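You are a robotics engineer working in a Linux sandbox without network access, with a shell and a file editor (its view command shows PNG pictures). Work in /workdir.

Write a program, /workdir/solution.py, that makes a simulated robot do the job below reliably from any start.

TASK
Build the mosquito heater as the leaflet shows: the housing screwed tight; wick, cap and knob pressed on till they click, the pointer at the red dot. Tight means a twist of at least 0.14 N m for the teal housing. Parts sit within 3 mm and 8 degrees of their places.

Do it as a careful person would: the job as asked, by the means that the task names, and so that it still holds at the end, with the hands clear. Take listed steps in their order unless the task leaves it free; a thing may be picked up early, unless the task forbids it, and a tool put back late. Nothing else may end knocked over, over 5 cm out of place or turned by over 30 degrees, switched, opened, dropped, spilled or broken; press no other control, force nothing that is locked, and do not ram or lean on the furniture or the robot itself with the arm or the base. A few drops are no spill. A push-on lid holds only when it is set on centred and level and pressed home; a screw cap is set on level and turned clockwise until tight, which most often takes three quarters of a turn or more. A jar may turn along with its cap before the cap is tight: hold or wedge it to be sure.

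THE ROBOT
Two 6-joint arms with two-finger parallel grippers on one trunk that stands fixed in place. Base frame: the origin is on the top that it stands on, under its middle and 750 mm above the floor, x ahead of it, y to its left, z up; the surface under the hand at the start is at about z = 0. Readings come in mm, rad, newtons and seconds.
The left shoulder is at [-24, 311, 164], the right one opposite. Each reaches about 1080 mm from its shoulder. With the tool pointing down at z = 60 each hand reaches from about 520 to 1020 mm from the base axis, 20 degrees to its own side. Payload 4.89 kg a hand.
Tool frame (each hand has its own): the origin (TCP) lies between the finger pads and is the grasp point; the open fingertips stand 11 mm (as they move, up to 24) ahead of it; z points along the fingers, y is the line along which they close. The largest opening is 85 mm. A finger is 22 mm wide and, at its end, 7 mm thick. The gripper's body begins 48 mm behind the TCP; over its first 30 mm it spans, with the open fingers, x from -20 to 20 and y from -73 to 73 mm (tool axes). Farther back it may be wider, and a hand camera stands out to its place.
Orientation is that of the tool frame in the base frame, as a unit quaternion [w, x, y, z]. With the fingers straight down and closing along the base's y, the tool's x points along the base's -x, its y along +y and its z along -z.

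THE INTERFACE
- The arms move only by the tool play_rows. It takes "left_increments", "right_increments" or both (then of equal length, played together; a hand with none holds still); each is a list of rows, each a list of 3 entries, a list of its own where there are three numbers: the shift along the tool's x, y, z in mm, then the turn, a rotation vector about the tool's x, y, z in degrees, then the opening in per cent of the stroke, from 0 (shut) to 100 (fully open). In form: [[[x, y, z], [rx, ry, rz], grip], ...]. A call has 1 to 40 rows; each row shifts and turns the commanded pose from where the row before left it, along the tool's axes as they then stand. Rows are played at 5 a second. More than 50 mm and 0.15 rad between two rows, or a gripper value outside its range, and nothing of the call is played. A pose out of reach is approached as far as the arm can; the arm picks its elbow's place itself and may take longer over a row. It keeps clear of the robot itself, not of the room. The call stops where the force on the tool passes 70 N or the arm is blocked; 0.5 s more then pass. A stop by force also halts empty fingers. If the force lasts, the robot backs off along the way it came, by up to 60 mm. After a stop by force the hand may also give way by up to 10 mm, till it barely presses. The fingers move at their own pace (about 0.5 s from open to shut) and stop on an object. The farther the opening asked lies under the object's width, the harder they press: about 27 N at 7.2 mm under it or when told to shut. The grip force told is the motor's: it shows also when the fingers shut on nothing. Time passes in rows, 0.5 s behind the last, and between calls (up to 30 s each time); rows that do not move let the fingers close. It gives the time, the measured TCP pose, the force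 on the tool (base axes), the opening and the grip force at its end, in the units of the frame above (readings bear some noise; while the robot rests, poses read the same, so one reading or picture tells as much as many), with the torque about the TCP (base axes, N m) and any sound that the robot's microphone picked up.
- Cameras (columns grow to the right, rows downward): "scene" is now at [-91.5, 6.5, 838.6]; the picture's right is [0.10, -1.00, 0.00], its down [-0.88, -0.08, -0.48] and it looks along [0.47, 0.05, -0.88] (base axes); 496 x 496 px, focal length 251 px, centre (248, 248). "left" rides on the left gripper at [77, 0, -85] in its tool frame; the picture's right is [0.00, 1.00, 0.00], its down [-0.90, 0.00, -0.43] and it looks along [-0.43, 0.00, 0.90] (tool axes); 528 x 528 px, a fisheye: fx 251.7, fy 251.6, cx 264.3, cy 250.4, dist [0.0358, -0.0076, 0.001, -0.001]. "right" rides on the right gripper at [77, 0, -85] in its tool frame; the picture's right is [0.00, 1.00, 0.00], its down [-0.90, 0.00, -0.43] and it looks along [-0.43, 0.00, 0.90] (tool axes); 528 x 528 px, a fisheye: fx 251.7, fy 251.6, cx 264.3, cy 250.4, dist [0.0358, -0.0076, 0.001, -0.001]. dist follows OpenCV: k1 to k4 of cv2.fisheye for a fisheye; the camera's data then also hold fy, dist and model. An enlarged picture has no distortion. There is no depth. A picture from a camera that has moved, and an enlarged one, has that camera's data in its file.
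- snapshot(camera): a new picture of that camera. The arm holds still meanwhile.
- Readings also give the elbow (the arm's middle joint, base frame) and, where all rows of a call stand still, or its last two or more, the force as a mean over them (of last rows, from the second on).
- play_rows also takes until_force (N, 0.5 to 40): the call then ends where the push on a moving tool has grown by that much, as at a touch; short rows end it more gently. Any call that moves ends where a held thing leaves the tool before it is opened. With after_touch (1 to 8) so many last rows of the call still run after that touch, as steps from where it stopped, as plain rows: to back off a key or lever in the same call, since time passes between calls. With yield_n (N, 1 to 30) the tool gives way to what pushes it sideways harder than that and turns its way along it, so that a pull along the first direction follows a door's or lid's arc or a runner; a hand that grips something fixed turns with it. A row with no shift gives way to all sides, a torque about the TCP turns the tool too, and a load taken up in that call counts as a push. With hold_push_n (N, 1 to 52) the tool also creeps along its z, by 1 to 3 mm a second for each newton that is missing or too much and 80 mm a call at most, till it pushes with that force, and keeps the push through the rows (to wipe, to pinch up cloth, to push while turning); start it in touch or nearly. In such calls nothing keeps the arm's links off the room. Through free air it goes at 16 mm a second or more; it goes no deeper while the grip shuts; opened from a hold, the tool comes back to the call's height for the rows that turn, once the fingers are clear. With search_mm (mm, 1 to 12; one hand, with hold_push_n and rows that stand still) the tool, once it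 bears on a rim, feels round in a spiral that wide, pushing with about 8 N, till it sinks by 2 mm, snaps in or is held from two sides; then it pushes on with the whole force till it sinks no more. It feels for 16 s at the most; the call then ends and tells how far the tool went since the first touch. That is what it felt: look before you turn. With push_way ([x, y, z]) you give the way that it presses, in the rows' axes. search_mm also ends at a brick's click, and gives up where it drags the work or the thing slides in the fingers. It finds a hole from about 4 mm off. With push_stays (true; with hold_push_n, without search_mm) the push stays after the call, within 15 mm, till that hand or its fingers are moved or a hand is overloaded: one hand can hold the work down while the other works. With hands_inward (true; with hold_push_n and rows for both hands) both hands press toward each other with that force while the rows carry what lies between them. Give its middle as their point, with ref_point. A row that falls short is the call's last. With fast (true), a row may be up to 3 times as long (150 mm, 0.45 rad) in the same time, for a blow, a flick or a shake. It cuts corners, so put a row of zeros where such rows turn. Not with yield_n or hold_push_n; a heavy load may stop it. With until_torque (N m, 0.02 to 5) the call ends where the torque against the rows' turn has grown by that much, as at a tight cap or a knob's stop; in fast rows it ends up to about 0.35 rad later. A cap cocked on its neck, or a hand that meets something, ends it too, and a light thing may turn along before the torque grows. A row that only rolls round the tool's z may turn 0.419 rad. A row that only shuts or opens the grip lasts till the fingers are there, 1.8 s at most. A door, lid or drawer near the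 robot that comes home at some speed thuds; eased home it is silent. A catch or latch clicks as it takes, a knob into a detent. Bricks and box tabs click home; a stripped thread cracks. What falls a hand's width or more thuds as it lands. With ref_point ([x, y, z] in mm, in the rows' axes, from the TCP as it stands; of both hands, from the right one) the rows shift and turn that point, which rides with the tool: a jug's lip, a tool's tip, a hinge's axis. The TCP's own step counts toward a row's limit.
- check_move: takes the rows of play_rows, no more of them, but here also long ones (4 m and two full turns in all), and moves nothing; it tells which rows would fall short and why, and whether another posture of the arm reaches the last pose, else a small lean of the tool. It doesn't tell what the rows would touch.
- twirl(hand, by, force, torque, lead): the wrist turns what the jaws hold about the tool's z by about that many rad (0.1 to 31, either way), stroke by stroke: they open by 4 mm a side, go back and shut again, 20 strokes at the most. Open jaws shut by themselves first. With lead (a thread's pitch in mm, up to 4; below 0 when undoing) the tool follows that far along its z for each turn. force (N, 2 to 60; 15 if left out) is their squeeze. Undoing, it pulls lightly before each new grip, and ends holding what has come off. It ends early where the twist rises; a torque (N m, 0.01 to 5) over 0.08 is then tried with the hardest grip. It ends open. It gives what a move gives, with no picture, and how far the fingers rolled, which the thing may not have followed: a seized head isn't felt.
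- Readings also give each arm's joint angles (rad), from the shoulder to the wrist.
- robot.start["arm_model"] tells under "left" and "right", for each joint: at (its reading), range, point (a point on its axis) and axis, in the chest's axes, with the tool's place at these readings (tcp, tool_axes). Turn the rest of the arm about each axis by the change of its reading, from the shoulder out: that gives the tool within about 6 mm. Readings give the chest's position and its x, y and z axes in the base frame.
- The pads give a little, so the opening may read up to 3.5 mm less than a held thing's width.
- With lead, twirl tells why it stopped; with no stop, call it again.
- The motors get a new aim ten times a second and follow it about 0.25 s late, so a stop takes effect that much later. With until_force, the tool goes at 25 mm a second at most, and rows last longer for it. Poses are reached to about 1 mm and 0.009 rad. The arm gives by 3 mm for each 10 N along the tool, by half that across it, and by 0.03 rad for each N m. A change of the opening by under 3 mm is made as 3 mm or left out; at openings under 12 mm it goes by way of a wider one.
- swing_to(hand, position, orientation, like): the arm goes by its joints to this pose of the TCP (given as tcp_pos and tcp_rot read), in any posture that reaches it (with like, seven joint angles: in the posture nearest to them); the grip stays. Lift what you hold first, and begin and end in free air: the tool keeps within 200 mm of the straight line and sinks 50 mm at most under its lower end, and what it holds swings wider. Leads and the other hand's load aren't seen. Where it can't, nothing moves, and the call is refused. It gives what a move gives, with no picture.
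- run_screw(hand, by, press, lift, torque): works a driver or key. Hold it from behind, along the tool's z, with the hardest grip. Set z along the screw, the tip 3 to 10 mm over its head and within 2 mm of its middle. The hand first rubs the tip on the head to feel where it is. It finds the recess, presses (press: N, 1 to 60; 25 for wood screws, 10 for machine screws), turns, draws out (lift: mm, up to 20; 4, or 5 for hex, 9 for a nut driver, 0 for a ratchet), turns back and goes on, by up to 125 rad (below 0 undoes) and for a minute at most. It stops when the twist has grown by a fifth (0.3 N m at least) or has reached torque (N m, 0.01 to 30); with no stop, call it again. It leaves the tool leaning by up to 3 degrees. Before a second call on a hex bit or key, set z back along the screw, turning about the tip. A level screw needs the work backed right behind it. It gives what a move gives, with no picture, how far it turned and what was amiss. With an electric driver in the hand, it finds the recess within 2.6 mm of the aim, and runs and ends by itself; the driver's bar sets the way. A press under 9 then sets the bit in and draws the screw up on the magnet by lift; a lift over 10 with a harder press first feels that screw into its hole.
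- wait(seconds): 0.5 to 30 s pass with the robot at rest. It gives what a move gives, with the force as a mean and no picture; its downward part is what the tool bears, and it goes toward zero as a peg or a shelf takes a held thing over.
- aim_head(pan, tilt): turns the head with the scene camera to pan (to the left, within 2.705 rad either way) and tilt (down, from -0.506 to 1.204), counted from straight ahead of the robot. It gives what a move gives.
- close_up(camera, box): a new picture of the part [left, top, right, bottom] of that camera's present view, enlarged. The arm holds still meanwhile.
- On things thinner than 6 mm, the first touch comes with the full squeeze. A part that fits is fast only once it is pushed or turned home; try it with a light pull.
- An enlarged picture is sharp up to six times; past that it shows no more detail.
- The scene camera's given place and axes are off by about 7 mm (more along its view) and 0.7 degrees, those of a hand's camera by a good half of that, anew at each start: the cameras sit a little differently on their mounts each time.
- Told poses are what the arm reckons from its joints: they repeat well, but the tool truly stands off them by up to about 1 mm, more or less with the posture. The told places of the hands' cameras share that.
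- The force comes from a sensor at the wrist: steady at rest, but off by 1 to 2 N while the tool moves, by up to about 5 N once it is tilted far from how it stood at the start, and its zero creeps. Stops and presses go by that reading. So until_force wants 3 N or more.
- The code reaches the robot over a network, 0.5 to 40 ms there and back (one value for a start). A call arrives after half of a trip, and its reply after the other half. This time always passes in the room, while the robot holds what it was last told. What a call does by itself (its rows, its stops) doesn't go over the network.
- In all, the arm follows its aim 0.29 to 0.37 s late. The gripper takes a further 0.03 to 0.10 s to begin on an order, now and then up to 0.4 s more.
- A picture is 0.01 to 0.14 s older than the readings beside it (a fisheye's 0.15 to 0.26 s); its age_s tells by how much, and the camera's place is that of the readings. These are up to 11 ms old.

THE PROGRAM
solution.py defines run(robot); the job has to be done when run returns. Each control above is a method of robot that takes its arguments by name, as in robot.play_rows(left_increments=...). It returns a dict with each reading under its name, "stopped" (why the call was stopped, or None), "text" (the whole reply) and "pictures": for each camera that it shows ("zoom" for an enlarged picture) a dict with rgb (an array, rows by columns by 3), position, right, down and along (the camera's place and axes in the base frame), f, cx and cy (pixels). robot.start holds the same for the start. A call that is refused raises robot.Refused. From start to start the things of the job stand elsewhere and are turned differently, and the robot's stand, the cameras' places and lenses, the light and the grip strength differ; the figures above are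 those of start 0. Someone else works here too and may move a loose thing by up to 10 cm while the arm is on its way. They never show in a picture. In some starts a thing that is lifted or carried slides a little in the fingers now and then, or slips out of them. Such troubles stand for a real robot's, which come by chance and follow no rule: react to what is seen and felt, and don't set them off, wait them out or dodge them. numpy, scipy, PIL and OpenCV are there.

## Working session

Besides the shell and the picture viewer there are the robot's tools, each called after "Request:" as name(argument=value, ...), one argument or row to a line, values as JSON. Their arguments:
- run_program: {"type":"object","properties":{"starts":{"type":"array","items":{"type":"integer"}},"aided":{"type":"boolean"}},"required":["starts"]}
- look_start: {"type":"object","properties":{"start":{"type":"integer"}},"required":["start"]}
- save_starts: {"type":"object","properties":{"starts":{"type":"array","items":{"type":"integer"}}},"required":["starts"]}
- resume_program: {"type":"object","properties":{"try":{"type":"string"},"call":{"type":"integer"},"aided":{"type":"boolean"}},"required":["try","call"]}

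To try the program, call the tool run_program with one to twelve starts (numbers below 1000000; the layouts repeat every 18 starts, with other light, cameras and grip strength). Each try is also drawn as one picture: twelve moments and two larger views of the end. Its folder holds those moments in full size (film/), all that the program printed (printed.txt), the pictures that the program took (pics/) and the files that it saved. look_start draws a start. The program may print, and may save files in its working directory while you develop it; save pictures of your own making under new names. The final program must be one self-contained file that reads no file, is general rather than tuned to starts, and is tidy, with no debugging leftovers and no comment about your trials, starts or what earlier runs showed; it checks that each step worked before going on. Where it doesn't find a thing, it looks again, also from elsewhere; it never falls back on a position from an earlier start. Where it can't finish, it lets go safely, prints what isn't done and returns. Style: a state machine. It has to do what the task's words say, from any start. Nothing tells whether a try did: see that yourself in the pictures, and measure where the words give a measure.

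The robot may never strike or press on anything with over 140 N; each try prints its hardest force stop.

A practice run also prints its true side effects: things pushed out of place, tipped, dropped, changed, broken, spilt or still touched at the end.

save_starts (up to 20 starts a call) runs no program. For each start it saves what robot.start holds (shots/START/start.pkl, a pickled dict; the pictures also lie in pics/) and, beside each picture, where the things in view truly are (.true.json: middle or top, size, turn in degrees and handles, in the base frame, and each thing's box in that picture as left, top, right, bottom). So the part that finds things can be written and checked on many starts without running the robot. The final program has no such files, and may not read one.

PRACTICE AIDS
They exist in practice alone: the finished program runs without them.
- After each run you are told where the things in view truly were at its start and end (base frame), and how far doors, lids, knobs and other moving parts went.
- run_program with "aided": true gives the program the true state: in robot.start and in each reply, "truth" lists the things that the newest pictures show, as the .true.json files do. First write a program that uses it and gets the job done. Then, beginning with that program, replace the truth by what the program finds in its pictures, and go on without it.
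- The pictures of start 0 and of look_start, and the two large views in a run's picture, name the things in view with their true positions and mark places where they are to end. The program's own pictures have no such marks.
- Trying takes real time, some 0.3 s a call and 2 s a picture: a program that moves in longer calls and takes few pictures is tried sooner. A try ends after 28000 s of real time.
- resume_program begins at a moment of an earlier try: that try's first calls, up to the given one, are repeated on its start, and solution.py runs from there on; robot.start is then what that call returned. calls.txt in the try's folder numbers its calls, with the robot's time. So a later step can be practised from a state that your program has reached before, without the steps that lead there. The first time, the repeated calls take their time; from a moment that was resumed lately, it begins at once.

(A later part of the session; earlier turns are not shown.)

```bash
cd /workdir && cat src/c_arm.py src/d_scene.py
```

```text
# ---------------------------------------------------------------- the arms
# A stance is (x, y, z, yaw, pitch) of the tool. Yaw is the heading of the
# camera's side; a positive pitch leans the wrist toward that side.

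STROKE = 85.0
SPARE = 14.0    # the fingers open so much wider than a part
PAD_HALF, PAD_LENGTH = 11.0, 37.5
FINGERS_DOWN = np.diag([1.0, -1.0, -1.0])
UP, YAW = np.eye(5)[2:4]


def tool_pose(stance):
    stance = np.asarray(stance, float)
    flat = stance.reshape(-1, 5)
    frames = pose(flat[:, :3], about(Z, flat[:, 3]) @ about(Y, flat[:, 4]) @ FINGERS_DOWN)
    return frames.reshape(stance.shape[:-1] + (4, 4))


def stances_for(point, targets, yaws, pitches):
    """Stances that bring a point of the tool's frame to the targets."""
    stances = np.stack(np.broadcast_arrays(*np.transpose(targets), yaws, pitches), -1).astype(float)
    stances[..., :3] -= tool_pose(stances)[..., :3, :3] @ point
    return stances


def between(stances, step, turn=7.5):
    """Stances along a route, at most one step and one turn apart, without the first."""
    out = []
    for a, b in zip(stances, stances[1:]):
        gap = np.subtract(b, a)
        count = int(max(np.linalg.norm(gap[:3]) / step, np.linalg.norm(gap[3:]) / turn)) + 1
        out.extend(np.linspace(a, b, count + 1)[1:])
    return np.array(out)


def tip_reach(opening):
    """How far the fingertips stand ahead of the TCP; the fingers swing on links."""
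    return np.sqrt(57.15 ** 2 - (opening / 2 - 5.4) ** 2) - 32.7


def pad_middle(opening):
    return (tip_reach(opening) - PAD_HALF) * Z


def pad_reach(angle):
    """How far a pad's rounded end reaches from its middle, at an angle to the finger."""
    return 4 + 7 * (abs(np.cos(np.radians(angle))) + abs(np.sin(np.radians(angle))))


def righting_pitch(held):
    """The tool's pitch at which a held part is upright."""
    return float(np.degrees(np.arctan2(-held[0, 2], -held[2, 2])))


def hand_balls(opening):
    """The gripper, its camera and the wrist as balls (x, y, z, radius) in the tool frame."""
    tip, inner = tip_reach(opening), opening / 2
    finger = [(x, inner + 3.5, tip - z, 3.5) for x in (-7.5, 0, 7.5) for z in (3.5, 10, 18, 26, 34)]
    finger += [(x, inner + 9, tip - z, 5) for x in (-5, 5) for z in (11, 20, 30)]
    finger += [(x, inner + 14, tip - 41, 7) for x in (-7, 7)]
    low, high = np.array([inner + 25, tip - 50]), np.array([55.5 + 0.75 * opening ** 0.5, -63 - opening / 3.6])
    finger += [(x, *(low + t * (high - low)), 7) for x in (-8, 0, 8) for t in np.linspace(0, 1, 6)]
    finger += [(x, inner + 7, tip - 44, 7) for x in (-13, 13)]
    body = [(0, y, -68, 21) for y in (-22, 0, 22)] + [(0, 0, z, 41) for z in range(-120, -200, -18)]
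    body += [(0, 0, z, 47) for z in (-205, -230, -255)]
    body += [(80, 0, -97, 21), (56, 0, -110, 14), (-40, -8, -100, 23), (-40, 8, -100, 23)]
    return np.array(finger + [(x, -y, z, r) for x, y, z, r in finger] + body, float)


def part_balls(part, frame):
    """A part as balls of no radius."""
    return np.pad(to_world(frame, part.shape.skin()), ((0, 0), (0, 1)))


class Arm:
    WRIST, WRIST_LINK, WRIST_OFFSET = 242.0, 100.0, 134.0
    GIVE = 0.3      # mm for each newton along the tool

    def __init__(self, robot, name, readings):
        self.robot, self.name, self.readings = robot, name, readings
        self.side = 1 if name == "left" else -1
        self.base = np.array(robot.start["arm_model"][name]["point"][0][:2])
        self.bias = np.zeros(3)                         # of the told position, against the camera's
        self.aim, self.aim_known = self.frame, True     # the pose that the rows have asked for
        self.opening = min(self.width, STROKE)
        self.lens = robot.start["pictures"][name]
        self.camera = np.linalg.inv(self.frame) @ View(self.lens, pose()).told
        self.mount, self.calibrated = pose(), False
        self.clicked = False

    def read(self, what):
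        return np.array(self.readings[f"{self.name}_{what}"], float)

    @property
    def frame(self):
        turn = Rotation.from_quat(np.roll(self.read("tcp_rot"), -1))
        return pose(self.read("tcp_pos") + self.bias, turn.as_matrix())

    @property
    def width(self):
        return float(self.read("grip_width"))

    @property
    def twist(self):
        """Torque against a clockwise turn."""
        return float(self.read("ft_torque")[2])

    @property
    def stance(self):
        frame = self.aim
        pitch = np.degrees(np.arctan2(-frame[2, 0], -frame[2, 2]))
        return self.unwound(np.array([*frame[:3, 3], heading(frame[:3, 1]) + 90, pitch]))

    def wrist(self, stances):
        return point_of(tool_pose(stances), -self.WRIST * Z)

    def bearing(self, stances):
        """Heading of the plane in which the arm bends."""
        out = self.wrist(stances)[..., :2] - self.base
        sine = np.minimum(self.WRIST_OFFSET / np.linalg.norm(out, axis=-1), 1)
        return np.degrees(np.arctan2(out[..., 1], out[..., 0]) + self.side * np.arcsin(sine))

    def roll(self, stances):
        """Roughly the last joint's angle from the middle of its range."""
        return stances[..., 3] - self.bearing(stances) - 180 * self.side

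    def unwound(self, stances):
        """The same poses with the yaw that the last joint can reach."""
        roll = self.roll(stances)
        return stances + np.multiply.outer(wrapped(roll) - roll, YAW)

    def might_reach(self, stances):
        return (np.abs(self.roll(stances)) < 165) & (apart(self.wrist(stances), self.base) > 245)

    def balls(self, stances, carried):
        """Centres and radii of the balls that ride on the tool, and of those at the forearm's end."""
        frames, normal = tool_pose(stances), about(Z, self.bearing(stances))[..., 1]
        joint = self.wrist(stances) + self.WRIST_LINK * unit(np.cross(normal, frames[..., :3, 2]))
        forearm = np.stack([joint + self.side * t * normal for t in (-15, 30, 80, 135)], -2)
        return (np.concatenate([to_world(frames, carried[:, :3]), forearm], -2),
                np.concatenate([carried[:, 3], [50] * 4]))

    def _rows(self, frames):
        steps = np.linalg.inv(np.concatenate([self.aim[None], frames[:-1]])) @ frames
        turns = Rotation.from_matrix(steps[:, :3, :3]).as_rotvec(degrees=True)
        return {f"{self.name}_increments": [[step[:3, 3].tolist(), turn.tolist(), 100 * self.opening / STROKE]
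                                            for step, turn in zip(steps, turns)]}

    def reaches(self, route):
        """Whether the arm can follow the route without meeting the robot or a joint's end."""
        for coarse in (1, 2, 4):
            stances = between([self.stance, *route], 90 * coarse, 30 * coarse)
            if len(stances) <= 40:
                break
        return "fall short" not in self.robot.check_move(**self._rows(tool_pose(stances)))["text"]

    def play(self, frames, **options):
        """Pass through the poses. Returns why the arm stopped early, or None."""
        for first in range(0, len(frames), 40):
            batch = frames[first:first + 40]
            reply = self.robot.play_rows(**self._rows(batch), **options)
            self.readings.update(reply)
            self._track(batch[-1], reply["stopped"] or "search_mm" in options, "hold_push_n" in options)
            self.clicked |= any("heard" in line and ("snap" in line or "click" in line)
                                for line in reply["text"].splitlines())
            if reply["stopped"]:
                return reply["stopped"]
        return None

    def _track(self, goal, diverted, pushed):
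        """Update the aim. The joints stick a little, so one reading corrects it only in part."""
        actual, force = self.frame, self.read("ft_force")
        loaded = np.linalg.norm(force) > 7
        if pushed:
            self.aim = actual if diverted else shifted(goal, (actual - goal)[2, 3] * Z)
            self.aim, self.aim_known = shifted(self.aim, -self.GIVE * force[2] * Z), False
        elif diverted or np.linalg.norm((goal - actual)[:3, 3]) > (12 if loaded else 4):
            self.aim, self.aim_known = actual, False
        elif loaded:
            self.aim = goal
        else:
            travel = np.linalg.norm((goal - self.aim)[:3, 3])
            share = min(0.1 + np.sqrt(travel) / 25, 0.8) if self.aim_known else 1.0
            error = Rotation.from_matrix(actual[:3, :3] @ goal[:3, :3].T).as_rotvec()
            turn = Rotation.from_rotvec(error * (share / 2 if self.aim_known else 1)).as_matrix()
            self.aim = pose(goal[:3, 3] + share * (actual - goal)[:3, 3], turn @ goal[:3, :3])
            self.aim_known = True

    def move(self, *route, step=30, turn=7.5, **options):
        """Follow a route and come to rest at its end."""
        stances = between([self.stance, *route, route[-1], route[-1]], step, turn)
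        return self.play(tool_pose(stances), **options)

    def stay(self, rows, **options):
        return self.play(np.array([self.aim] * rows), **options)

    def grip(self, opening):
        self.opening = float(np.clip(opening, 0, STROKE))
        self.stay(3)

    def press(self, force, **options):
        """Push straight down."""
        self.stay(4, hold_push_n=force, push_way=(-self.aim[2, :3]).tolist(), **options)

    def ease(self):
        """Take back a downward push."""
        slack = (self.frame - self.aim)[2, 3]
        if slack > 0.8:
            self.move(self.stance + slack * UP)

    def look(self, point, radius):
        """An enlarged picture of what lies within a radius of a point."""
        lens, size = self.lens, self.lens["rgb"].shape[0]
        ray = to_local(self.frame @ self.camera @ self.mount, point)
        angle = np.arctan2(np.hypot(*ray[:2]), ray[2])
        angle *= 1 + sum(k * angle ** (2 * i + 2) for i, k in enumerate(lens["dist"]))
        half = int(np.clip(lens["f"] * np.arctan(radius / np.linalg.norm(ray)), size / 12, size / 3.4))
        middle = np.array([lens["cx"], lens["cy"]]) + lens["f"] * angle * unit(ray[:2])
        u, v = (int(c) for c in np.clip(middle, half, size - half))
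        reply = self.robot.close_up(camera=self.name, box=[u - half, v - half, u + half, v + half])
        return View(reply["pictures"]["zoom"], self.mount)

    def tool_in(self, view):
        """The tool's pose when a picture was taken."""
        return view.told @ np.linalg.inv(self.camera)

    def block_fingers(self, view, front_only=False):
        """Leave the fingers out of a picture; only their front half can hide a gripped part."""
        inner, tip, tool = self.width / 2, tip_reach(self.width), self.tool_in(view)
        depth = np.array([-0.1 if front_only else -1, 1])
        for side in (-1, 1):
            view.block(to_world(tool, grid(12 * depth, side * np.array([inner - 0.7, inner + 13]),
                                           [tip + 0.5, tip - PAD_LENGTH])))
            view.block(to_world(tool, grid(19 * depth, side * np.array([inner, inner + 33]),
                                           [tip - PAD_LENGTH, tip - 60])))

    def calibrate(self, sights):
        """Take the errors of camera mount and position reading from (tool pose, view, fit) of the foot.

        Returns the foot's pose, or None where the sights don't agree on one.
        """
        level, first = Freedom((X, Y), (Z,)), sights[0][2].frame

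        def unpack(x):
            return (pose(x[:3], Rotation.from_rotvec(x[3:6], degrees=True).as_matrix()),
                    level.vary(shifted(first, -first[2, 3] * Z), x[6:])[0])

        def misses(x):
            mount, foot = unpack(x)
            for _, view, _ in sights:
                view.mount = mount
            return [fit.misses(view, foot) / view.scale(foot[:3, 3]) for _, view, fit in sights]

        best = least_squares(lambda x: np.concatenate([*misses(x), x[:3] / 100, x[3:6] / 2]),
                             np.zeros(9), loss="soft_l1", f_scale=0.3).x
        if max(np.median(np.abs(miss)) for miss in misses(best)) > 0.45:
            return None
        self.mount, foot = unpack(best)
        offsets = np.linalg.lstsq(np.vstack([np.column_stack([tool[:3, :3], X, Y]) for tool, _, _ in sights]),
                                  np.concatenate([(view.told - tool)[:3, 3] for tool, view, _ in sights]),
                                  rcond=None)[0]
        turn = Rotation.from_matrix([tool[:3, :3].T @ view.told[:3, :3] for tool, view, _ in sights]).mean()
        self.camera, self.bias = pose(offsets[:3], turn.as_matrix()), np.append(offsets[3:], 0)
        self.aim, self.calibrated = shifted(self.aim, self.bias), True
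        return foot


# ------------------------------------------------- what stands on the table

@dataclass
class Block:
    frame: np.ndarray
    half: tuple

    def distance(self, points):
        over = np.abs(to_local(self.frame, points)) - self.half
        return np.linalg.norm(np.maximum(over, 0), axis=-1) + np.minimum(over.max(-1), 0)


@dataclass
class Post:
    frame: np.ndarray
    radius: float
    low: float
    high: float

    def distance(self, points):
        local = to_local(self.frame, points)
        out = np.hypot(local[..., 0], local[..., 1]) - self.radius
        up = np.maximum(self.low - local[..., 2], local[..., 2] - self.high)
        return np.hypot(np.maximum(out, 0), np.maximum(up, 0)) + np.minimum(np.maximum(out, up), 0)


def posts(shape, frame):
    return [Post(frame, outer + 1, low, high) for _, outer, low, high in shape.tubes]


def gaps(obstacles, centres, radii=0):
    """The least gap between sets of balls and each obstacle, which is a list of solids."""
    return np.stack([np.min([(solid.distance(centres) - radii).min(-1) for solid in obstacle], 0)
                     for obstacle in obstacles], -1)


def crowding(gap):
    """A cost that grows as the gaps to the obstacles narrow."""
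    return np.where(gap.min(-1) < 0.5, np.inf, (np.maximum(15 - gap, 0) ** 2).sum(-1))


ELBOW_ROOM = 64.0   # wanted around the heater's axis
MAX_SHIFT = 36.0    # of the foot, to get that room


class Scene:
    """Where things were last seen."""

    def __init__(self, arms):
        mast = [Post(pose(), 58, 0, 46), Post(pose(), 50, 0, 88), Block(pose((-30, 0, 97.5)), (102, 27, 10)),
                Block(pose((-11, 0, 100), about(Y, -13)), (26, 19, 800))]
        self.robot_body = [mast] + [[Post(pose((*arm.base, 0)), 80, 0, 235)] for arm in arms]
        self.leaflet = self.foot = None
        self.trays = {}         # by side
        self.holders = {}       # the wick's holder, in the frame of the tray on that side
        self.loose = {}         # by part
        self.built = []

    def heater(self):
        """The foot's shape with the parts that are built on its collar."""
        shape = FOOT
        for part in self.built:
            if part is not KNOB:
                shape = shape.stacked(part.shape, part.seat)
        return shape

    def seat(self, part, height):
        """A part's pose over its place on the heater; for the knob, x points at the red dot."""
        return self.foot @ pose((SHAFT[0] if part is KNOB else 0, 0, height), about(Z, heading(RED_DOT - SHAFT)))

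    def sits(self, part, frame, height):
        """Whether a part is upright on its place, no higher than so, and turned as it should be."""
        local = np.linalg.inv(self.seat(part, 0)) @ frame
        return (apart(local[:3, 3], 0 * X) < 4 and lean(local) < 6 and part.seat - 3 < local[2, 3] < height
                and (part is not KNOB or abs(heading(local[:3, 0])) < 5))

    def obstacles(self, without=None):
        """Lists of solids; the first is the ground that the parts rest on."""
        found = [[Block(pose((0, 0, -50)), (2000, 2000, 50))], *self.robot_body]
        if self.leaflet is not None:
            found.append([Block(self.leaflet @ pose(turn=LEAFLET_LEAN) @ pose(100 * X),
                                (103, LEAFLET_HALF + 15, LEAFLET_LENGTH + 3))])
        for side, tray in self.trays.items():
            found[0].append(Block(tray, (TRAY_HALF, TRAY_HALF, TRAY_FLOOR)))
            found.append([Block(tray @ pose(t @ (TRAY_HALF - 2, 0, 0), t), (3, TRAY_HALF, TRAY_RIM))
                          for t in about(Z, [0, 90, 180, 270])])
            if side in self.holders:
                found.append([Post(tray @ self.holders[side], HOLDER_RADIUS, 0, HOLDER_TOP)])
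        if self.foot is not None and without is not COLLAR:
            found.append([Block(self.foot @ pose(FOOT_MIDDLE), FOOT_HALF + (1, 1, 0)),
                          *posts(self.heater(), self.foot)])
        return found + [posts(part.shape, frame) for part, frame in self.loose.items() if part is not without]

    def way_to_room(self):
        """The short shift of the foot that best lets the fingers circle the housing."""
        shifts, obstacles = places_near(0 * X, MAX_SHIFT, 4), self.obstacles(without=COLLAR)[1:]
        axis = to_world(self.foot, grid([0], [0], HOUSING.seat + HOUSING.tips + np.array([0, 30])))
        sole = to_world(self.foot, FOOT_MIDDLE + FOOT_HALF * grid(*[np.linspace(-1, 1, 9)] * 2, [-0.5]))
        room, clearance = (gaps(obstacles, points + shifts[:, None]).min(1) for points in (axis, sole))
        costs = apart(shifts, 0 * X) + 3 * np.maximum(ELBOW_ROOM - room, 0) + 50 * np.maximum(5 - clearance, 0)
        return shifts[costs.argmin()]

    def surface(self, places):
        """The places raised onto the tray or the heater where one stands there."""
        places = places * (1, 1, 0)
        for tray in self.trays.values():
            places[np.abs(to_local(tray, places)[:, :2]).max(1) < TRAY_HALF, 2] = TRAY_FLOOR
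        on_foot = to_local(self.foot, places)
        places[(np.abs(on_foot - FOOT_MIDDLE) < FOOT_HALF)[:, :2].all(1), 2] = DECK
        if HOUSING in self.built:
            places[apart(on_foot, 0 * X) < HOUSING.shape.radius, 2] = RING.seat
        return places

    def open_places(self, middle, radius, step):
        """Places around a middle where a loose part can lie."""
        places = self.surface(places_near(middle, radius, step))
        free = gaps(self.robot_body, places[:, None] + Z).min(1) > 3
        if self.leaflet is not None:
            x, y, _ = to_local(self.leaflet, places).T
            free &= (x < -3) | (np.abs(y) > LEAFLET_HALF + x)
        return places[free]

    def note(self, part, frame):
        """Remember a loose part; an upright wick tells where its holder is."""
        self.loose[part] = frame
        for side, tray in self.trays.items():
            place = to_local(tray, frame[:3, 3])
            if part is WICK and lean(frame) < 10 and np.abs(place[:2]).max() < TRAY_HALF:
                self.holders[side] = pose(place * (1, 1, 0))


# ------------------------------------------------------ choosing stances

MAX_PITCH = 62.0
REGRASP_COST = 1500.0


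class Planner:
    """Stances, with their costs, in which one arm can take or leave one part."""

    def __init__(self, scene, arm, part):
        self.scene, self.arm, self.part = scene, arm, part
        self.obstacles = scene.obstacles(without=part)
        self.hand = np.unique(np.vstack([hand_balls(part.width + SPARE), hand_balls(part.width)]), axis=0)

    def costs(self, stances):
        """For coming down into each stance and working the fingers there."""
        gap = np.min([gaps(self.obstacles, *self.arm.balls(stances + z * UP, self.hand))
                      for z in (0, 12, 28, 50)], 0)
        yaw, pitch = np.abs(stances[:, 3:].T)
        return np.where(self.arm.might_reach(stances),
                        crowding(gap) + 0.1 * yaw + 3 * pitch + 0.05 * pitch ** 2, np.inf)

    def over_seat(self, held, yaws, height):
        """Stances that hold the part upright over its place. The knob's pointer sets the yaw itself."""
        seat, pitch = self.scene.seat(self.part, height), righting_pitch(held)
        if self.part is KNOB:
            pointer = (tool_pose((0, 0, 0, 0, pitch)) @ held)[:3, 0]
            yaws = np.full(np.shape(yaws), heading(seat[:3, 0]) - heading(pointer))
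        return self.arm.unwound(stances_for(held[:3, 3], seat[:3, 3], yaws, pitch))

    def placings(self, held):
        stances = self.over_seat(held, np.arange(0, 360, 360 if self.part is KNOB else 15), self.part.rest + 2)
        pitch = righting_pitch(held)
        too_steep = abs(pitch) > (25 if self.part is KNOB else MAX_PITCH)
        return stances, self.costs(stances) + (np.inf if too_steep else 5 * max(pitch - 20, 0))

    def grasp_stances(self, frame):
        """With the pads as far down the part as its place and the ground allow."""
        part, shape = self.part, self.part.shape
        if lean(frame) < 20:
            angles = grid(np.arange(0, 360, 15), [0, -8, 8, -16, 16])
        elif lean(frame) < 160:
            angles = grid(heading(frame[:3, 2]) + np.array([0, 180]), np.arange(-60, 61, 7.5))
        else:
            angles = grid(np.arange(0, 360, 15), [0, -32, 32, -45, 45])
        ground = to_world(frame, shape.skin())[:, 2].min()
        stances = []
        for yaw, pitch in angles:
            slant = righting_pitch(np.linalg.inv(tool_pose((0, 0, 0, yaw, pitch))) @ frame)
            depth = part.tips + pad_reach(slant)
            if abs(slant) > 110:
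                depth = shape.height - depth
            pad = point_of(frame, depth * Z)
            pad[2] = max(pad[2], ground + 2 + pad_reach(pitch))
            stances.append(stances_for(pad_middle(part.width), pad, yaw, pitch))
        return self.arm.unwound(np.array(stances))

    def grasps(self, frame):
        """The costs include what is needed after the grasp: a placing, or setting down and turning over."""
        stances = self.grasp_stances(frame)
        costs, sequels = self.costs(stances), {}
        for i in np.flatnonzero(np.isfinite(costs)):
            held = np.linalg.inv(tool_pose(stances[i])) @ frame
            slant = righting_pitch(held)
            key = i if self.part is KNOB else round(slant / 4)
            if key not in sequels:
                quarter_turns = np.ceil((abs(slant) - MAX_PITCH) / 90)
                sequels[key] = min(self.placings(held)[1].min(), REGRASP_COST * (1 + quarter_turns))
            costs[i] += sequels[key]
        return stances, costs

    def set_downs(self, held):
        """Stances that leave the part just over a free spot of a tray, as near upright as can be."""
        shape, slant = self.part.shape, righting_pitch(held)
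        span = np.linspace(-1, 1, 5) * (TRAY_HALF - shape.reach - 20)
        spots = np.concatenate([to_world(tray, grid(span, span, [0])) for tray in self.scene.trays.values()])
        spots = spots[apart(spots, self.arm.base) > 300]
        load = part_balls(self.part, held)
        options = []
        for way in (STANDING, LYING, UPSIDE_DOWN) if self.part is not WICK else (LYING,):
            pitch = slant - np.copysign(way, slant)
            if abs(pitch) > MAX_PITCH:
                continue
            yaws = np.arange(0, 360, 30)
            stances = self.arm.unwound(stances_for(point_of(held, shape.middle), np.repeat(spots, len(yaws), 0),
                                                   np.tile(yaws, len(spots)), pitch))
            centres, radii = self.arm.balls(stances[:1], np.vstack([load, self.hand]))
            stances += (TRAY_FLOOR + 3 - (centres[..., 2] - radii).min()) * UP
            costs = (self.costs(stances) + REGRASP_COST * way / 90
                     + crowding(gaps(self.obstacles[1:], to_world(tool_pose(stances), load[:, :3])) / 2))
            if way == LYING:
                next_grasps = stances + (0, 0, 5, 0, -np.copysign(40, slant) - pitch)
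                costs += np.minimum(self.costs(next_grasps), REGRASP_COST)
            options.append((stances, costs))
        if not options:
            raise Setback(f"the {self.part.name} can't be set down as it is held")
        return tuple(np.concatenate(column) for column in zip(*options))

    def lift(self, frame):
        """How far the part must rise to be clear of what it stands in."""
        skin = to_world(frame, self.part.shape.skin())
        return next((z for z in range(20, 120, 10) if gaps(self.obstacles, skin + z * Z).min() > 6), 20)
```

```bash
cd /workdir && cat src/e_job.py
```

```text
# ------------------------------------------------------- the state machine

class State(Enum):
    CHANGE_ARM = auto()
    CALIBRATE = auto()
    SURVEY = auto()
    MAKE_ROOM = auto()
    FIND = auto()
    APPROACH = auto()
    GRASP = auto()
    CARRY = auto()
    SET_DOWN = auto()
    INSERT = auto()
    PRESS = auto()
    SCREW = auto()
    INSPECT = auto()
    RECOVER = auto()
    GIVE_UP = auto()
    WITHDRAW = auto()
    END = auto()


# Stances from which the hand camera overlooks the table before the robot, and how far it sees there.
HIGH_LOOKOUT = np.array([150.0, 0, 330, 0, 0])
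LOOKOUTS = np.array([(110.0, 0, 190, 0, 0), (85, 190, 190, 0, 0), (85, -190, 190, 0, 0)])
FAR_LOOKOUTS = np.array([(220.0, 290, 330, 0, 0), (220, -290, 330, 0, 0)])
SIGHT = 170.0

MAX_SETBACKS = 12           # for one part
TOUCH = 4.0                 # N
BUMP = 7.0                  # N
PRESS_FORCES = (12, 18, 24, 30)
TAPS = [0 * X, *(size * way for size, way in itertools.product((1.2, 2.4), (X, -X, Y, -Y)))]
SCREW_PUSH, TIGHTEN_PUSH = 12, 16       # N; the push also keeps the foot from turning along
SNUG, TIGHT, END_STOP = 0.1, 0.19, 0.32     # N m


class Job:
    def __init__(self, robot):
        self.robot = robot
        readings = dict(robot.start)
        self.arm, self.idle_arm = Arm(robot, "left", readings), Arm(robot, "right", readings)
        self.scene = Scene((self.arm, self.idle_arm))
        self.held = None        # the carried part's pose in the tool frame
        self.target = None      # the stance that the hand is about to go down into
        self.setbacks = 0
        self.room_made = False
        self.flaws = []

    def run(self):
        state = State.CHANGE_ARM
        while state is not State.END:
            try:
                state = getattr(self, state.name.lower())()
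            except (Setback, self.robot.Refused) as trouble:
                print(f"{self.part.name}, {state.name.lower()}: {trouble}")
                self.setbacks += 1
                state = {State.GIVE_UP: State.WITHDRAW, State.WITHDRAW: State.END}.get(state, State.RECOVER)
        undone = [part.name for part in PARTS if part not in self.scene.built] + self.flaws
        print(f"Not done: {', '.join(undone)}." if undone else "The heater is built.")

    @property
    def part(self):
        """The part whose turn it is."""
        return PARTS[min(len(self.scene.built), len(PARTS) - 1)]

    @property
    def planner(self):
        return Planner(self.scene, self.arm, self.part)

    # ---- moving

    def route_to(self, goal, then=()):
        """The lowest clear route up, across and down to a stance, or None."""
        arm, start, obstacles = self.arm, self.arm.stance, self.scene.obstacles()
        carried = hand_balls(arm.width)
        if self.held is not None:
            carried = np.vstack([carried, part_balls(self.part, self.held)])

        def clearance(*stances):
            return gaps(obstacles, *arm.balls(between([stances[0], *stances], 10, 6), carried)).min(0)

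        at_ends = np.minimum(np.minimum(clearance(start), clearance(goal)) - 1, 2)
        refusals = 0
        for margin, lift, detour in itertools.product((12, 2), range(0, 240, 20), (None, 130, 180)):
            top = max(start[2], goal[2]) + lift
            across = [start + (top - start[2]) * UP, goal + (top - goal[2]) * UP]
            if detour:
                across.insert(1, np.r_[detour, (across[0][1:] + across[1][1:]) / 2])
            if clearance(*across).min() >= margin and (clearance(start, *across, goal) >= at_ends)[at_ends > 0].all():
                if arm.reaches([*across, goal, *then]):
                    return [*across, goal]
                refusals += 1
                if refusals == 3:
                    break
        return None

    def travel(self, *route):
        stopped = self.arm.move(*route, step=35 if self.held is None else 20)
        if stopped:
            self.check_grip()
            raise Setback(f"stopped on the way ({stopped})")

    def go(self, goal):
        """Travel to a stance if there is a route."""
        route = self.route_to(goal) if self.arm.might_reach(goal) else None
        if route:
            self.travel(*route)
        return route is not None

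    def hover(self, stances, costs, height):
        """Make the cheapest stance in reach the target, and travel to a height over it."""
        for _ in range(14):
            best = costs.argmin()
            if np.isinf(costs[best]):
                break
            route = self.route_to(stances[best] + height * UP, then=[stances[best]])
            if route:
                self.travel(*route)
                self.target = stances[best]
                return True
            costs[(np.abs(stances - stances[best]) < (45, 45, 45, 40, 5)).all(1)] += 100
            costs[best] = np.inf
        return False

    def creep(self, goal):
        """Move slowly, and stop at anything that is in the way."""
        for _ in range(2):
            if not self.arm.move(goal, step=5, until_force=BUMP):
                return
            self.check_grip()
        raise Setback("something is in the hand's way")

    def check_grip(self):
        if self.held is not None and abs(self.arm.width - self.part.width) > 4:
            self.scene.loose[self.part], self.held = self.arm.frame @ self.held, None
            self.scene.loose[self.part][2, 3] = 0
            raise Setback("it is no longer between the fingers")

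    def reach_in(self):
        """Go down into the target and shut the fingers."""
        self.creep(self.target + (self.arm.stance - self.target)[2] * UP)
        self.creep(self.target)
        self.arm.grip(0)

    def let_go(self):
        """Open the fingers and lift them clear of the part."""
        arm, part = self.arm, self.part
        arm.ease()
        arm.grip(arm.opening or arm.width + SPARE)
        self.held = None
        arm.move(arm.stance + (part.shape.height - part.tips + 15) * UP, step=8)

    # ---- looking

    def view(self, point, radius):
        """A picture of the table, without the fingers and what they hold."""
        view = self.arm.look(point, radius)
        self.arm.block_fingers(view)
        if self.held is not None:
            view.block(to_world(self.arm.tool_in(view) @ self.held, self.part.shape.skin()))
        return view

    def close_view(self, frame, margin=10):
        return self.view(point_of(frame, self.part.shape.middle), self.part.shape.reach + margin)

    def lookouts(self, near):
        """Visit the lookouts, nearest first, then again with the camera on other sides."""
        for yaw, stances in ((0, LOOKOUTS), (110, LOOKOUTS), (0, FAR_LOOKOUTS), (220, LOOKOUTS)):
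            for stance in sorted(stances, key=lambda s: apart(s, near)):
                if self.go(stance + yaw * self.arm.side * YAW):
                    yield stance[:3] * (1, 1, 0)
                elif not yaw and self.go(HIGH_LOOKOUT):
                    yield stance[:3] * (1, 1, 0)

    def spot_foot(self, point, radius):
        view = self.view(point, min(radius, SIGHT))
        return view, find_foot(view, self.scene.heater(), point, radius, self.arm.calibrated)

    def locate_foot(self):
        for point in self.lookouts(LOOKOUTS[0]):
            fit = self.spot_foot(point, 1.3 * SIGHT)[1]
            if fit.convinces():
                self.scene.foot = shifted(fit.frame, -fit.frame[2, 3] * Z)
                return
        raise Setback("the heater's foot is not to be seen")

    def measure_foot(self):
        """Bring the foot's pose up to date. Returns whether it is still about where it was."""
        scene, shape = self.scene, self.scene.heater()
        view = self.view(point_of(scene.foot, FOOT_MIDDLE + shape.height / 3 * Z), 75)
        fit = best_fit(view, shape, FOOT_FREEDOM.around(scene.foot, (6, 6, 6), 1.5), FOOT_FREEDOM, 1.5)
        if not fit.convinces(0.33, 0.7):
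            self.locate_foot()
            return False
        scene.foot = fit.frame
        return True

    def measure_held(self):
        """See how the part lies between the pads, where it may slide and swivel."""
        self.check_grip()
        part, shape = self.part, self.part.shape
        view = self.arm.look(point_of(self.arm.frame @ self.held, shape.middle), shape.reach + 12)
        self.arm.block_fingers(view, front_only=True)
        tool = self.arm.tool_in(view)
        fit = fit_gripped(view, part, tool @ self.held, tool @ pose(pad_middle(part.width)))
        if not is_part(part, fit):
            raise Setback("it can't be made out between the fingers")
        self.held = np.linalg.inv(tool) @ fit.frame

    def candidates(self, view, point, part, way):
        """Poses around a point in which a part could rest and the picture shows its colour."""
        scene, step = self.scene, 3.5 if way == LYING else 2
        places = scene.open_places(point, SIGHT, step)
        if part is WICK and way == STANDING:
            places = places + (HOLDER_FLOOR - TRAY_FLOOR) * Z
        if way == LYING:
            places = places[view.shows(part.shape.colour, places + part.shape.radius * Z) > 0.5]
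        poses = resting(part.shape, places, way)
        if way == STANDING and part is self.part:
            poses = np.concatenate([poses, [scene.seat(part, z) for z in np.arange(part.seat, part.entry + 2, 2)]])
        return poses[colour_share(view, part.shape, poses) > 0.5] if len(poses) else poses

    def take_stock(self, view, point):
        """Note the tray and the upright parts that a wide picture shows."""
        scene, side = self.scene, np.sign(point[1])
        if side:
            tray = find_tray(view, point)
            if tray.convinces(0.25, 0.6):
                scene.trays[side] = tray.frame
        fits = {part: best_fit(view, part.shape, self.candidates(view, point, part, STANDING), FLAT, 2)
                for part in PARTS if part not in scene.built
                and (part not in scene.loose or apart(scene.loose[part][:3, 3], point) < SIGHT)}
        return [(part, fit) for part, fit in fits.items() if is_part(part, fit)]

    def note_parts(self, sightings):
        """Take over the best sightings; no part is in two places, and no two are in one."""
        taken = {}
        for part, fit in sorted(sightings, key=lambda sighting: -sighting[1].score):
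            if part not in taken and all(apart(fit.frame[:3, 3], place) > part.shape.radius + other.shape.radius - 3
                                         for other, place in taken.items()):
                taken[part] = fit.frame[:3, 3]
                self.scene.note(part, fit.frame)

    def identify(self, guess):
        """Look closely at what may be the part, either way round."""
        part, view = self.part, self.close_view(guess)
        flipped = guess @ pose(2 * part.shape.middle, about(Y, 180))
        return best_of(fit_loose(view, part, frame, (3, 3, 0)) for frame in (guess, flipped))

    def search(self, point):
        """The part's pose if it is to be seen around a point."""
        part, view = self.part, self.view(point, SIGHT)
        self.note_parts(self.take_stock(view, point))
        fits = [Fit(pose())]
        for way in (STANDING, LYING, UPSIDE_DOWN):
            poses = self.candidates(view, point, part, way)
            freedom = Freedom((X, Y), (Z,) if way == LYING else (), part.shape.middle, part.shape.reach)
            rough = best_fit(view, part.shape, poses, freedom, 3.5 if way == LYING else 2)
            if rough.score > 0.15:
                fits.append(self.identify(rough.frame))
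            if is_part(part, fits[-1], surely=True):
                break
        return best_of(fits).frame if is_part(part, best_of(fits)) else None

    # ---- the states

    def change_arm(self):
        """Park the working arm behind its shoulder and bring the other over the work."""
        old, new = self.arm, self.idle_arm
        way_out = np.array([(110, 170, 480, 30, 0), (-40, 260, 600, 30, 0), (-90, 340, 620, 30, 0)])
        rise = [arm.stance + max(340 - arm.stance[2], 0) * UP for arm in (old, new)]
        self.travel(rise[0], *way_out * (1, old.side, 1, old.side, 1))
        self.arm, self.idle_arm = new, old
        way_in = way_out[1::-1] if new.stance[2] > 550 else np.array([(380, 250, 360, 110, 0)])
        self.travel(rise[1], *way_in * (1, new.side, 1, new.side, 1), HIGH_LOOKOUT)
        return State.FIND if new.calibrated else State.CALIBRATE

    def calibrate(self):
        """Look at the foot from four sides."""
        arm, scene = self.arm, self.scene
        self.locate_foot()
        middle = point_of(scene.foot, FOOT_MIDDLE + scene.heater().height / 3 * Z)
        sights = []
        for aside, yaw in ((-55, 0), (55, 0), (0, 90), (0, 180), (30, 135), (-30, 45)):
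            stance = np.array([np.clip(middle[0], 115, 160), middle[1] + aside, 165, yaw * arm.side, 0])
            if len(sights) < 4 and self.go(stance):
                view, fit = self.spot_foot(middle, 90)
                if fit.convinces(0.33, 0.7):
                    sights.append((arm.frame, view, fit))
        foot = arm.calibrate(sights) if len(sights) == 4 else None
        if foot is None:
            raise Setback("the views of the foot don't agree")
        scene.foot = foot
        return State.FIND if scene.trays else State.SURVEY

    def survey(self):
        """Get a first idea of the leaflet, the trays and the parts from high up."""
        if not self.go(HIGH_LOOKOUT):
            raise Setback("the lookout is out of reach")
        ahead = HIGH_LOOKOUT[:3] * (1, 1, 0) + 80 * X
        leaflet = find_leaflet(self.view(ahead, 1.6 * SIGHT), ahead)
        if leaflet.convinces():
            self.scene.leaflet = leaflet.frame
        points = LOOKOUTS[1:, :3] * (1, 1, 0)
        self.note_parts([seen for point in points for seen in self.take_stock(self.view(point, SIGHT), point)])
        return State.FIND

    def make_room(self):
        """Slide the foot a little, by its collar, away from what would hinder the fingers."""
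        arm, scene, seen = self.arm, self.scene, self.scene.foot
        planner = Planner(scene, arm, COLLAR)
        stances = planner.grasp_stances(seen)
        arm.grip(COLLAR.width + SPARE)
        if not self.hover(stances, planner.costs(stances), height=scene.heater().height):
            self.room_made = True
        elif self.measure_foot():
            self.room_made = True
            self.target = self.target + (*(scene.foot - seen)[:3, 3], 0, 0)
            self.reach_in()
            shift = scene.way_to_room()
            self.creep(self.target + (*shift, 0, 0) + UP)
            self.creep(self.target + (*shift, 0, 0))
            scene.foot = shifted(scene.foot, shift)
            self.let_go()
            self.measure_foot()
        else:
            raise Setback("the foot is not where it was seen")
        return State.FIND

    def find(self):
        scene, part = self.scene, self.part
        if not self.room_made and WICK not in scene.built and np.linalg.norm(scene.way_to_room()) > 6:
            return State.MAKE_ROOM
        near = scene.loose.pop(part, scene.foot)[:3, 3]
        if near[1] * self.arm.side > 130:
            scene.loose[part] = pose(near)
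            return State.CHANGE_ARM
        self.arm.grip(STROKE)
        for point in self.lookouts(near):
            frame = self.search(point)
            if frame is not None:
                middle = point_of(frame, part.shape.middle)
                scene.loose = {other: place for other, place in scene.loose.items()
                               if apart(place[:3, 3], middle) > other.shape.radius}
                scene.note(part, frame)
                home = not part.fastening and scene.sits(part, frame, part.seat + 2.2)
                return self.tick_off() if home else State.APPROACH
        raise Setback("it is not to be seen")

    def approach(self):
        """Hover over the part and measure it from near by."""
        part, frame = self.part, self.scene.loose[self.part]
        self.arm.grip(part.width + SPARE)
        if not self.hover(*self.planner.grasps(frame), height=part.shape.height - part.tips + 15):
            self.setbacks += 1
            return State.CHANGE_ARM if self.setbacks <= MAX_SETBACKS else State.GIVE_UP
        fit = fit_loose(self.close_view(frame), part, frame, (6, 6, 0))
        turn = Rotation.from_matrix(fit.frame[:3, :3] @ frame[:3, :3].T)
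        shift = point_of(fit.frame, part.shape.middle) - point_of(frame, part.shape.middle)
        if not is_part(part, fit) or np.linalg.norm(shift) > 5 or np.degrees(turn.magnitude()) > 12:
            raise Setback("it is not where it was seen")
        self.scene.note(part, fit.frame)
        self.target = self.target + (*shift, 0, 0)
        return State.GRASP

    def grasp(self):
        arm, part, scene = self.arm, self.part, self.scene
        self.reach_in()
        frame = scene.loose.pop(part)
        self.held = np.linalg.inv(arm.frame) @ frame
        self.held[1, 3] = 0
        self.check_grip()
        arm.clicked = False
        if scene.sits(part, frame, part.rest + 1.5):
            return State[part.fastening.upper() or "INSPECT"]
        arm.move(self.target + self.planner.lift(frame) * UP, step=6)
        return State.CARRY

    def carry(self):
        """Take the part over its place, higher than all of the heater."""
        self.measure_held()
        height = max(self.part.entry, self.scene.heater().height) - self.part.rest + 28
        for _ in range(3):
            if not self.hover(*self.planner.placings(self.held), height=height):
                return State.SET_DOWN
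            if self.measure_foot():
                return State.INSERT
        raise Setback("the foot can't be made out from over it")

    def set_down(self):
        """Leave the part on a tray, to take it anew with a better grasp."""
        self.setbacks += 1
        self.put_away()
        return State.RECOVER

    def put_away(self):
        arm = self.arm
        if not self.hover(*self.planner.set_downs(self.held), height=25):
            raise Setback("there is no room to set it down")
        self.measure_held()
        arm.move(self.target - 6 * UP, step=2, until_force=TOUCH)
        self.scene.loose[self.part] = arm.frame @ self.held
        self.let_go()

    def over_seat(self, height):
        return self.planner.over_seat(self.held, self.target[3], height)

    def insert(self):
        """Line the part up and lower it; where it meets a rim, tap for the way in."""
        arm, part = self.arm, self.part
        self.measure_held()
        if np.isinf(self.planner.costs(self.over_seat(part.rest + 2)[None])[0]):
            raise Setback("there is no room to put it on as it is held")
        self.creep(self.over_seat(part.entry + 22 if part is KNOB else self.scene.heater().height + 8))
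        if not self.measure_foot():
            raise Setback("the foot is not where it was seen")
        self.measure_held()
        self.creep(self.over_seat((arm.frame @ self.held)[2, 3] - 2))
        for tap in TAPS:
            aside = (*about(Z, self.target[3]) @ tap, 0, 0)
            self.creep(self.over_seat(part.entry + 3) + aside)
            if self.lower(self.over_seat(part.seat - 3) + aside):
                return State[part.fastening.upper() or "INSPECT"]
            arm.move(arm.stance + max(part.entry + 3 - (arm.frame @ self.held)[2, 3], 2) * UP, step=3)
            self.measure_held()
        raise Setback("it doesn't go in")

    def lower(self, goal):
        """Lower the part for as long as it sinks. Returns whether it then rests on its place."""
        arm, part = self.arm, self.part

        def rests():
            self.check_grip()
            height = part.rest + min(2.5, 0.6 * (part.entry - part.rest))
            return arm.clicked or self.scene.sits(part, arm.frame @ self.held, height)

        sunk = np.inf
        while sunk > 0.7 and not rests():
            before = arm.frame[2, 3]
            arm.move(goal, step=1.4, until_force=TOUCH)
            sunk = before - arm.frame[2, 3]
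        if not rests() or (part is KNOB and not arm.clicked):
            self.measure_held()
        return rests()

    def press(self):
        """Push harder and harder till the part clicks."""
        for force in PRESS_FORCES:
            if not self.arm.clicked:
                self.arm.press(force)
        if not self.arm.clicked:
            self.arm.ease()
            raise Setback("it doesn't click")
        return State.INSPECT

    def screw(self):
        """Turn the housing clockwise, stroke by stroke, till it is tight."""
        arm = self.arm
        self.scene.loose[HOUSING], self.held = arm.frame @ self.held, None
        turned, snug = 0, False
        while turned < 4 * 360:
            end = self.regrip_housing()
            turned += arm.stance[3] - end
            idle_twist = arm.twist
            arm.grip(0)
            if not snug:
                arm.press(SCREW_PUSH)
                snug = arm.move(arm.stance + (end - arm.stance[3]) * YAW, turn=6,
                                hold_push_n=SCREW_PUSH, until_torque=SNUG)
            if snug:
                arm.press(TIGHTEN_PUSH)
            firm = 0
            while snug and arm.stance[3] - end > 5:
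                arm.move(arm.stance - 5 * YAW, hold_push_n=TIGHTEN_PUSH)
                twist = arm.twist - idle_twist
                snug, firm = twist > SNUG / 2, firm + 1 if twist > TIGHT else 0
                if twist > END_STOP or firm == 4:
                    return State.INSPECT
        raise Setback("it doesn't get tight")

    def regrip_housing(self):
        """Bring the open fingers round the housing to the start of the longest free stroke.

        Returns the yaw at which that stroke ends.
        """
        arm, scene = self.arm, self.scene
        arm.ease()
        arm.grip(HOUSING.width + SPARE)
        guess = pose(scene.loose[HOUSING][:3, 3])
        fit = fit_loose(self.close_view(guess), HOUSING, guess, (4.5, 4.5, 3))
        if not is_part(HOUSING, fit) or lean(fit.frame) > 4:
            raise Setback("it doesn't sit level on its thread")
        scene.loose[HOUSING] = fit.frame
        scene.foot = shifted(scene.foot, (fit.frame - scene.foot)[:3, 3] * (1, 1, 0))
        pad = fit.frame[:3, 3] + (HOUSING.tips + PAD_HALF) * Z
        stances = stances_for(pad_middle(HOUSING.width), pad, np.arange(360, -360, -10), 0)
        gap = gaps(self.planner.obstacles, *arm.balls(stances, self.planner.hand))
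        free = arm.might_reach(stances) & (gap.min(1) > 4)
        strokes = [(first, count) for count in (27, 20, 14, 10, 7, 4) for first in range(len(stances) - count)
                   if free[first:first + count].all()]
        strokes.sort(key=lambda s: (-s[1], crowding(gap[s[0]:s[0] + s[1]]).max() + abs(stances[s[0], 3]) / 10))
        for first, count in strokes[::2][:12]:
            start, end = stances[first], stances[first + count - 1]
            swing = between([arm.stance, start], 10)
            if gaps(self.planner.obstacles, *arm.balls(swing, self.planner.hand)).min() > 2 \
                    and abs(arm.stance[4]) < 20 and arm.reaches([start, end]):
                self.travel(np.r_[start[:3], arm.stance[3], 0], start)
            elif route := self.route_to(start + 45 * UP, then=[start, end]):
                self.travel(*route)
                self.creep(start)
            else:
                continue
            return end[3]
        raise Setback("there is no room to turn it")

    def inspect(self):
        """Let go, and see that the part is home."""
        part, scene = self.part, self.scene
        self.let_go()
        seat = scene.seat(part, part.seat)
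        fit = fit_loose(self.close_view(seat), part, seat, (4.5, 4.5, 3))
        if not (is_part(part, fit) and scene.sits(part, fit.frame, part.seat + 2.2)):
            if not part.fastening:
                raise Setback("it is not home")
            self.flaws.append(f"{part.name} (fast, but not seen to sit right)")
        return self.tick_off()

    def tick_off(self):
        part = self.part
        self.scene.loose.pop(part, None)
        self.scene.built.append(part)
        self.setbacks = 0
        return State.WITHDRAW if part is PARTS[-1] else State.FIND

    def recover(self):
        """Back off, and go on from what the hand holds."""
        if self.setbacks > MAX_SETBACKS:
            return State.GIVE_UP
        self.check_grip()
        if self.held is not None:
            return State.SET_DOWN if self.setbacks % 3 == 0 else State.CARRY
        if self.arm.stance[2] < LOOKOUTS[0, 2]:
            self.let_go()
        if not self.arm.calibrated:
            return State.CALIBRATE
        return State.FIND if self.scene.trays else State.SURVEY

    def give_up(self):
        self.check_grip()
        if self.held is not None:
            self.put_away()
        return State.WITHDRAW

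    def withdraw(self):
        """Leave the hand empty and clear of everything."""
        arm = self.arm
        if self.held is not None:
            arm.move(arm.stance - arm.stance[2] * UP, step=3, until_force=TOUCH)
        if arm.opening == 0:
            self.let_go()
        self.travel(arm.stance + max(240 - arm.stance[2], 0) * UP)
        return State.END


def run(robot):
    Job(robot).run()
```

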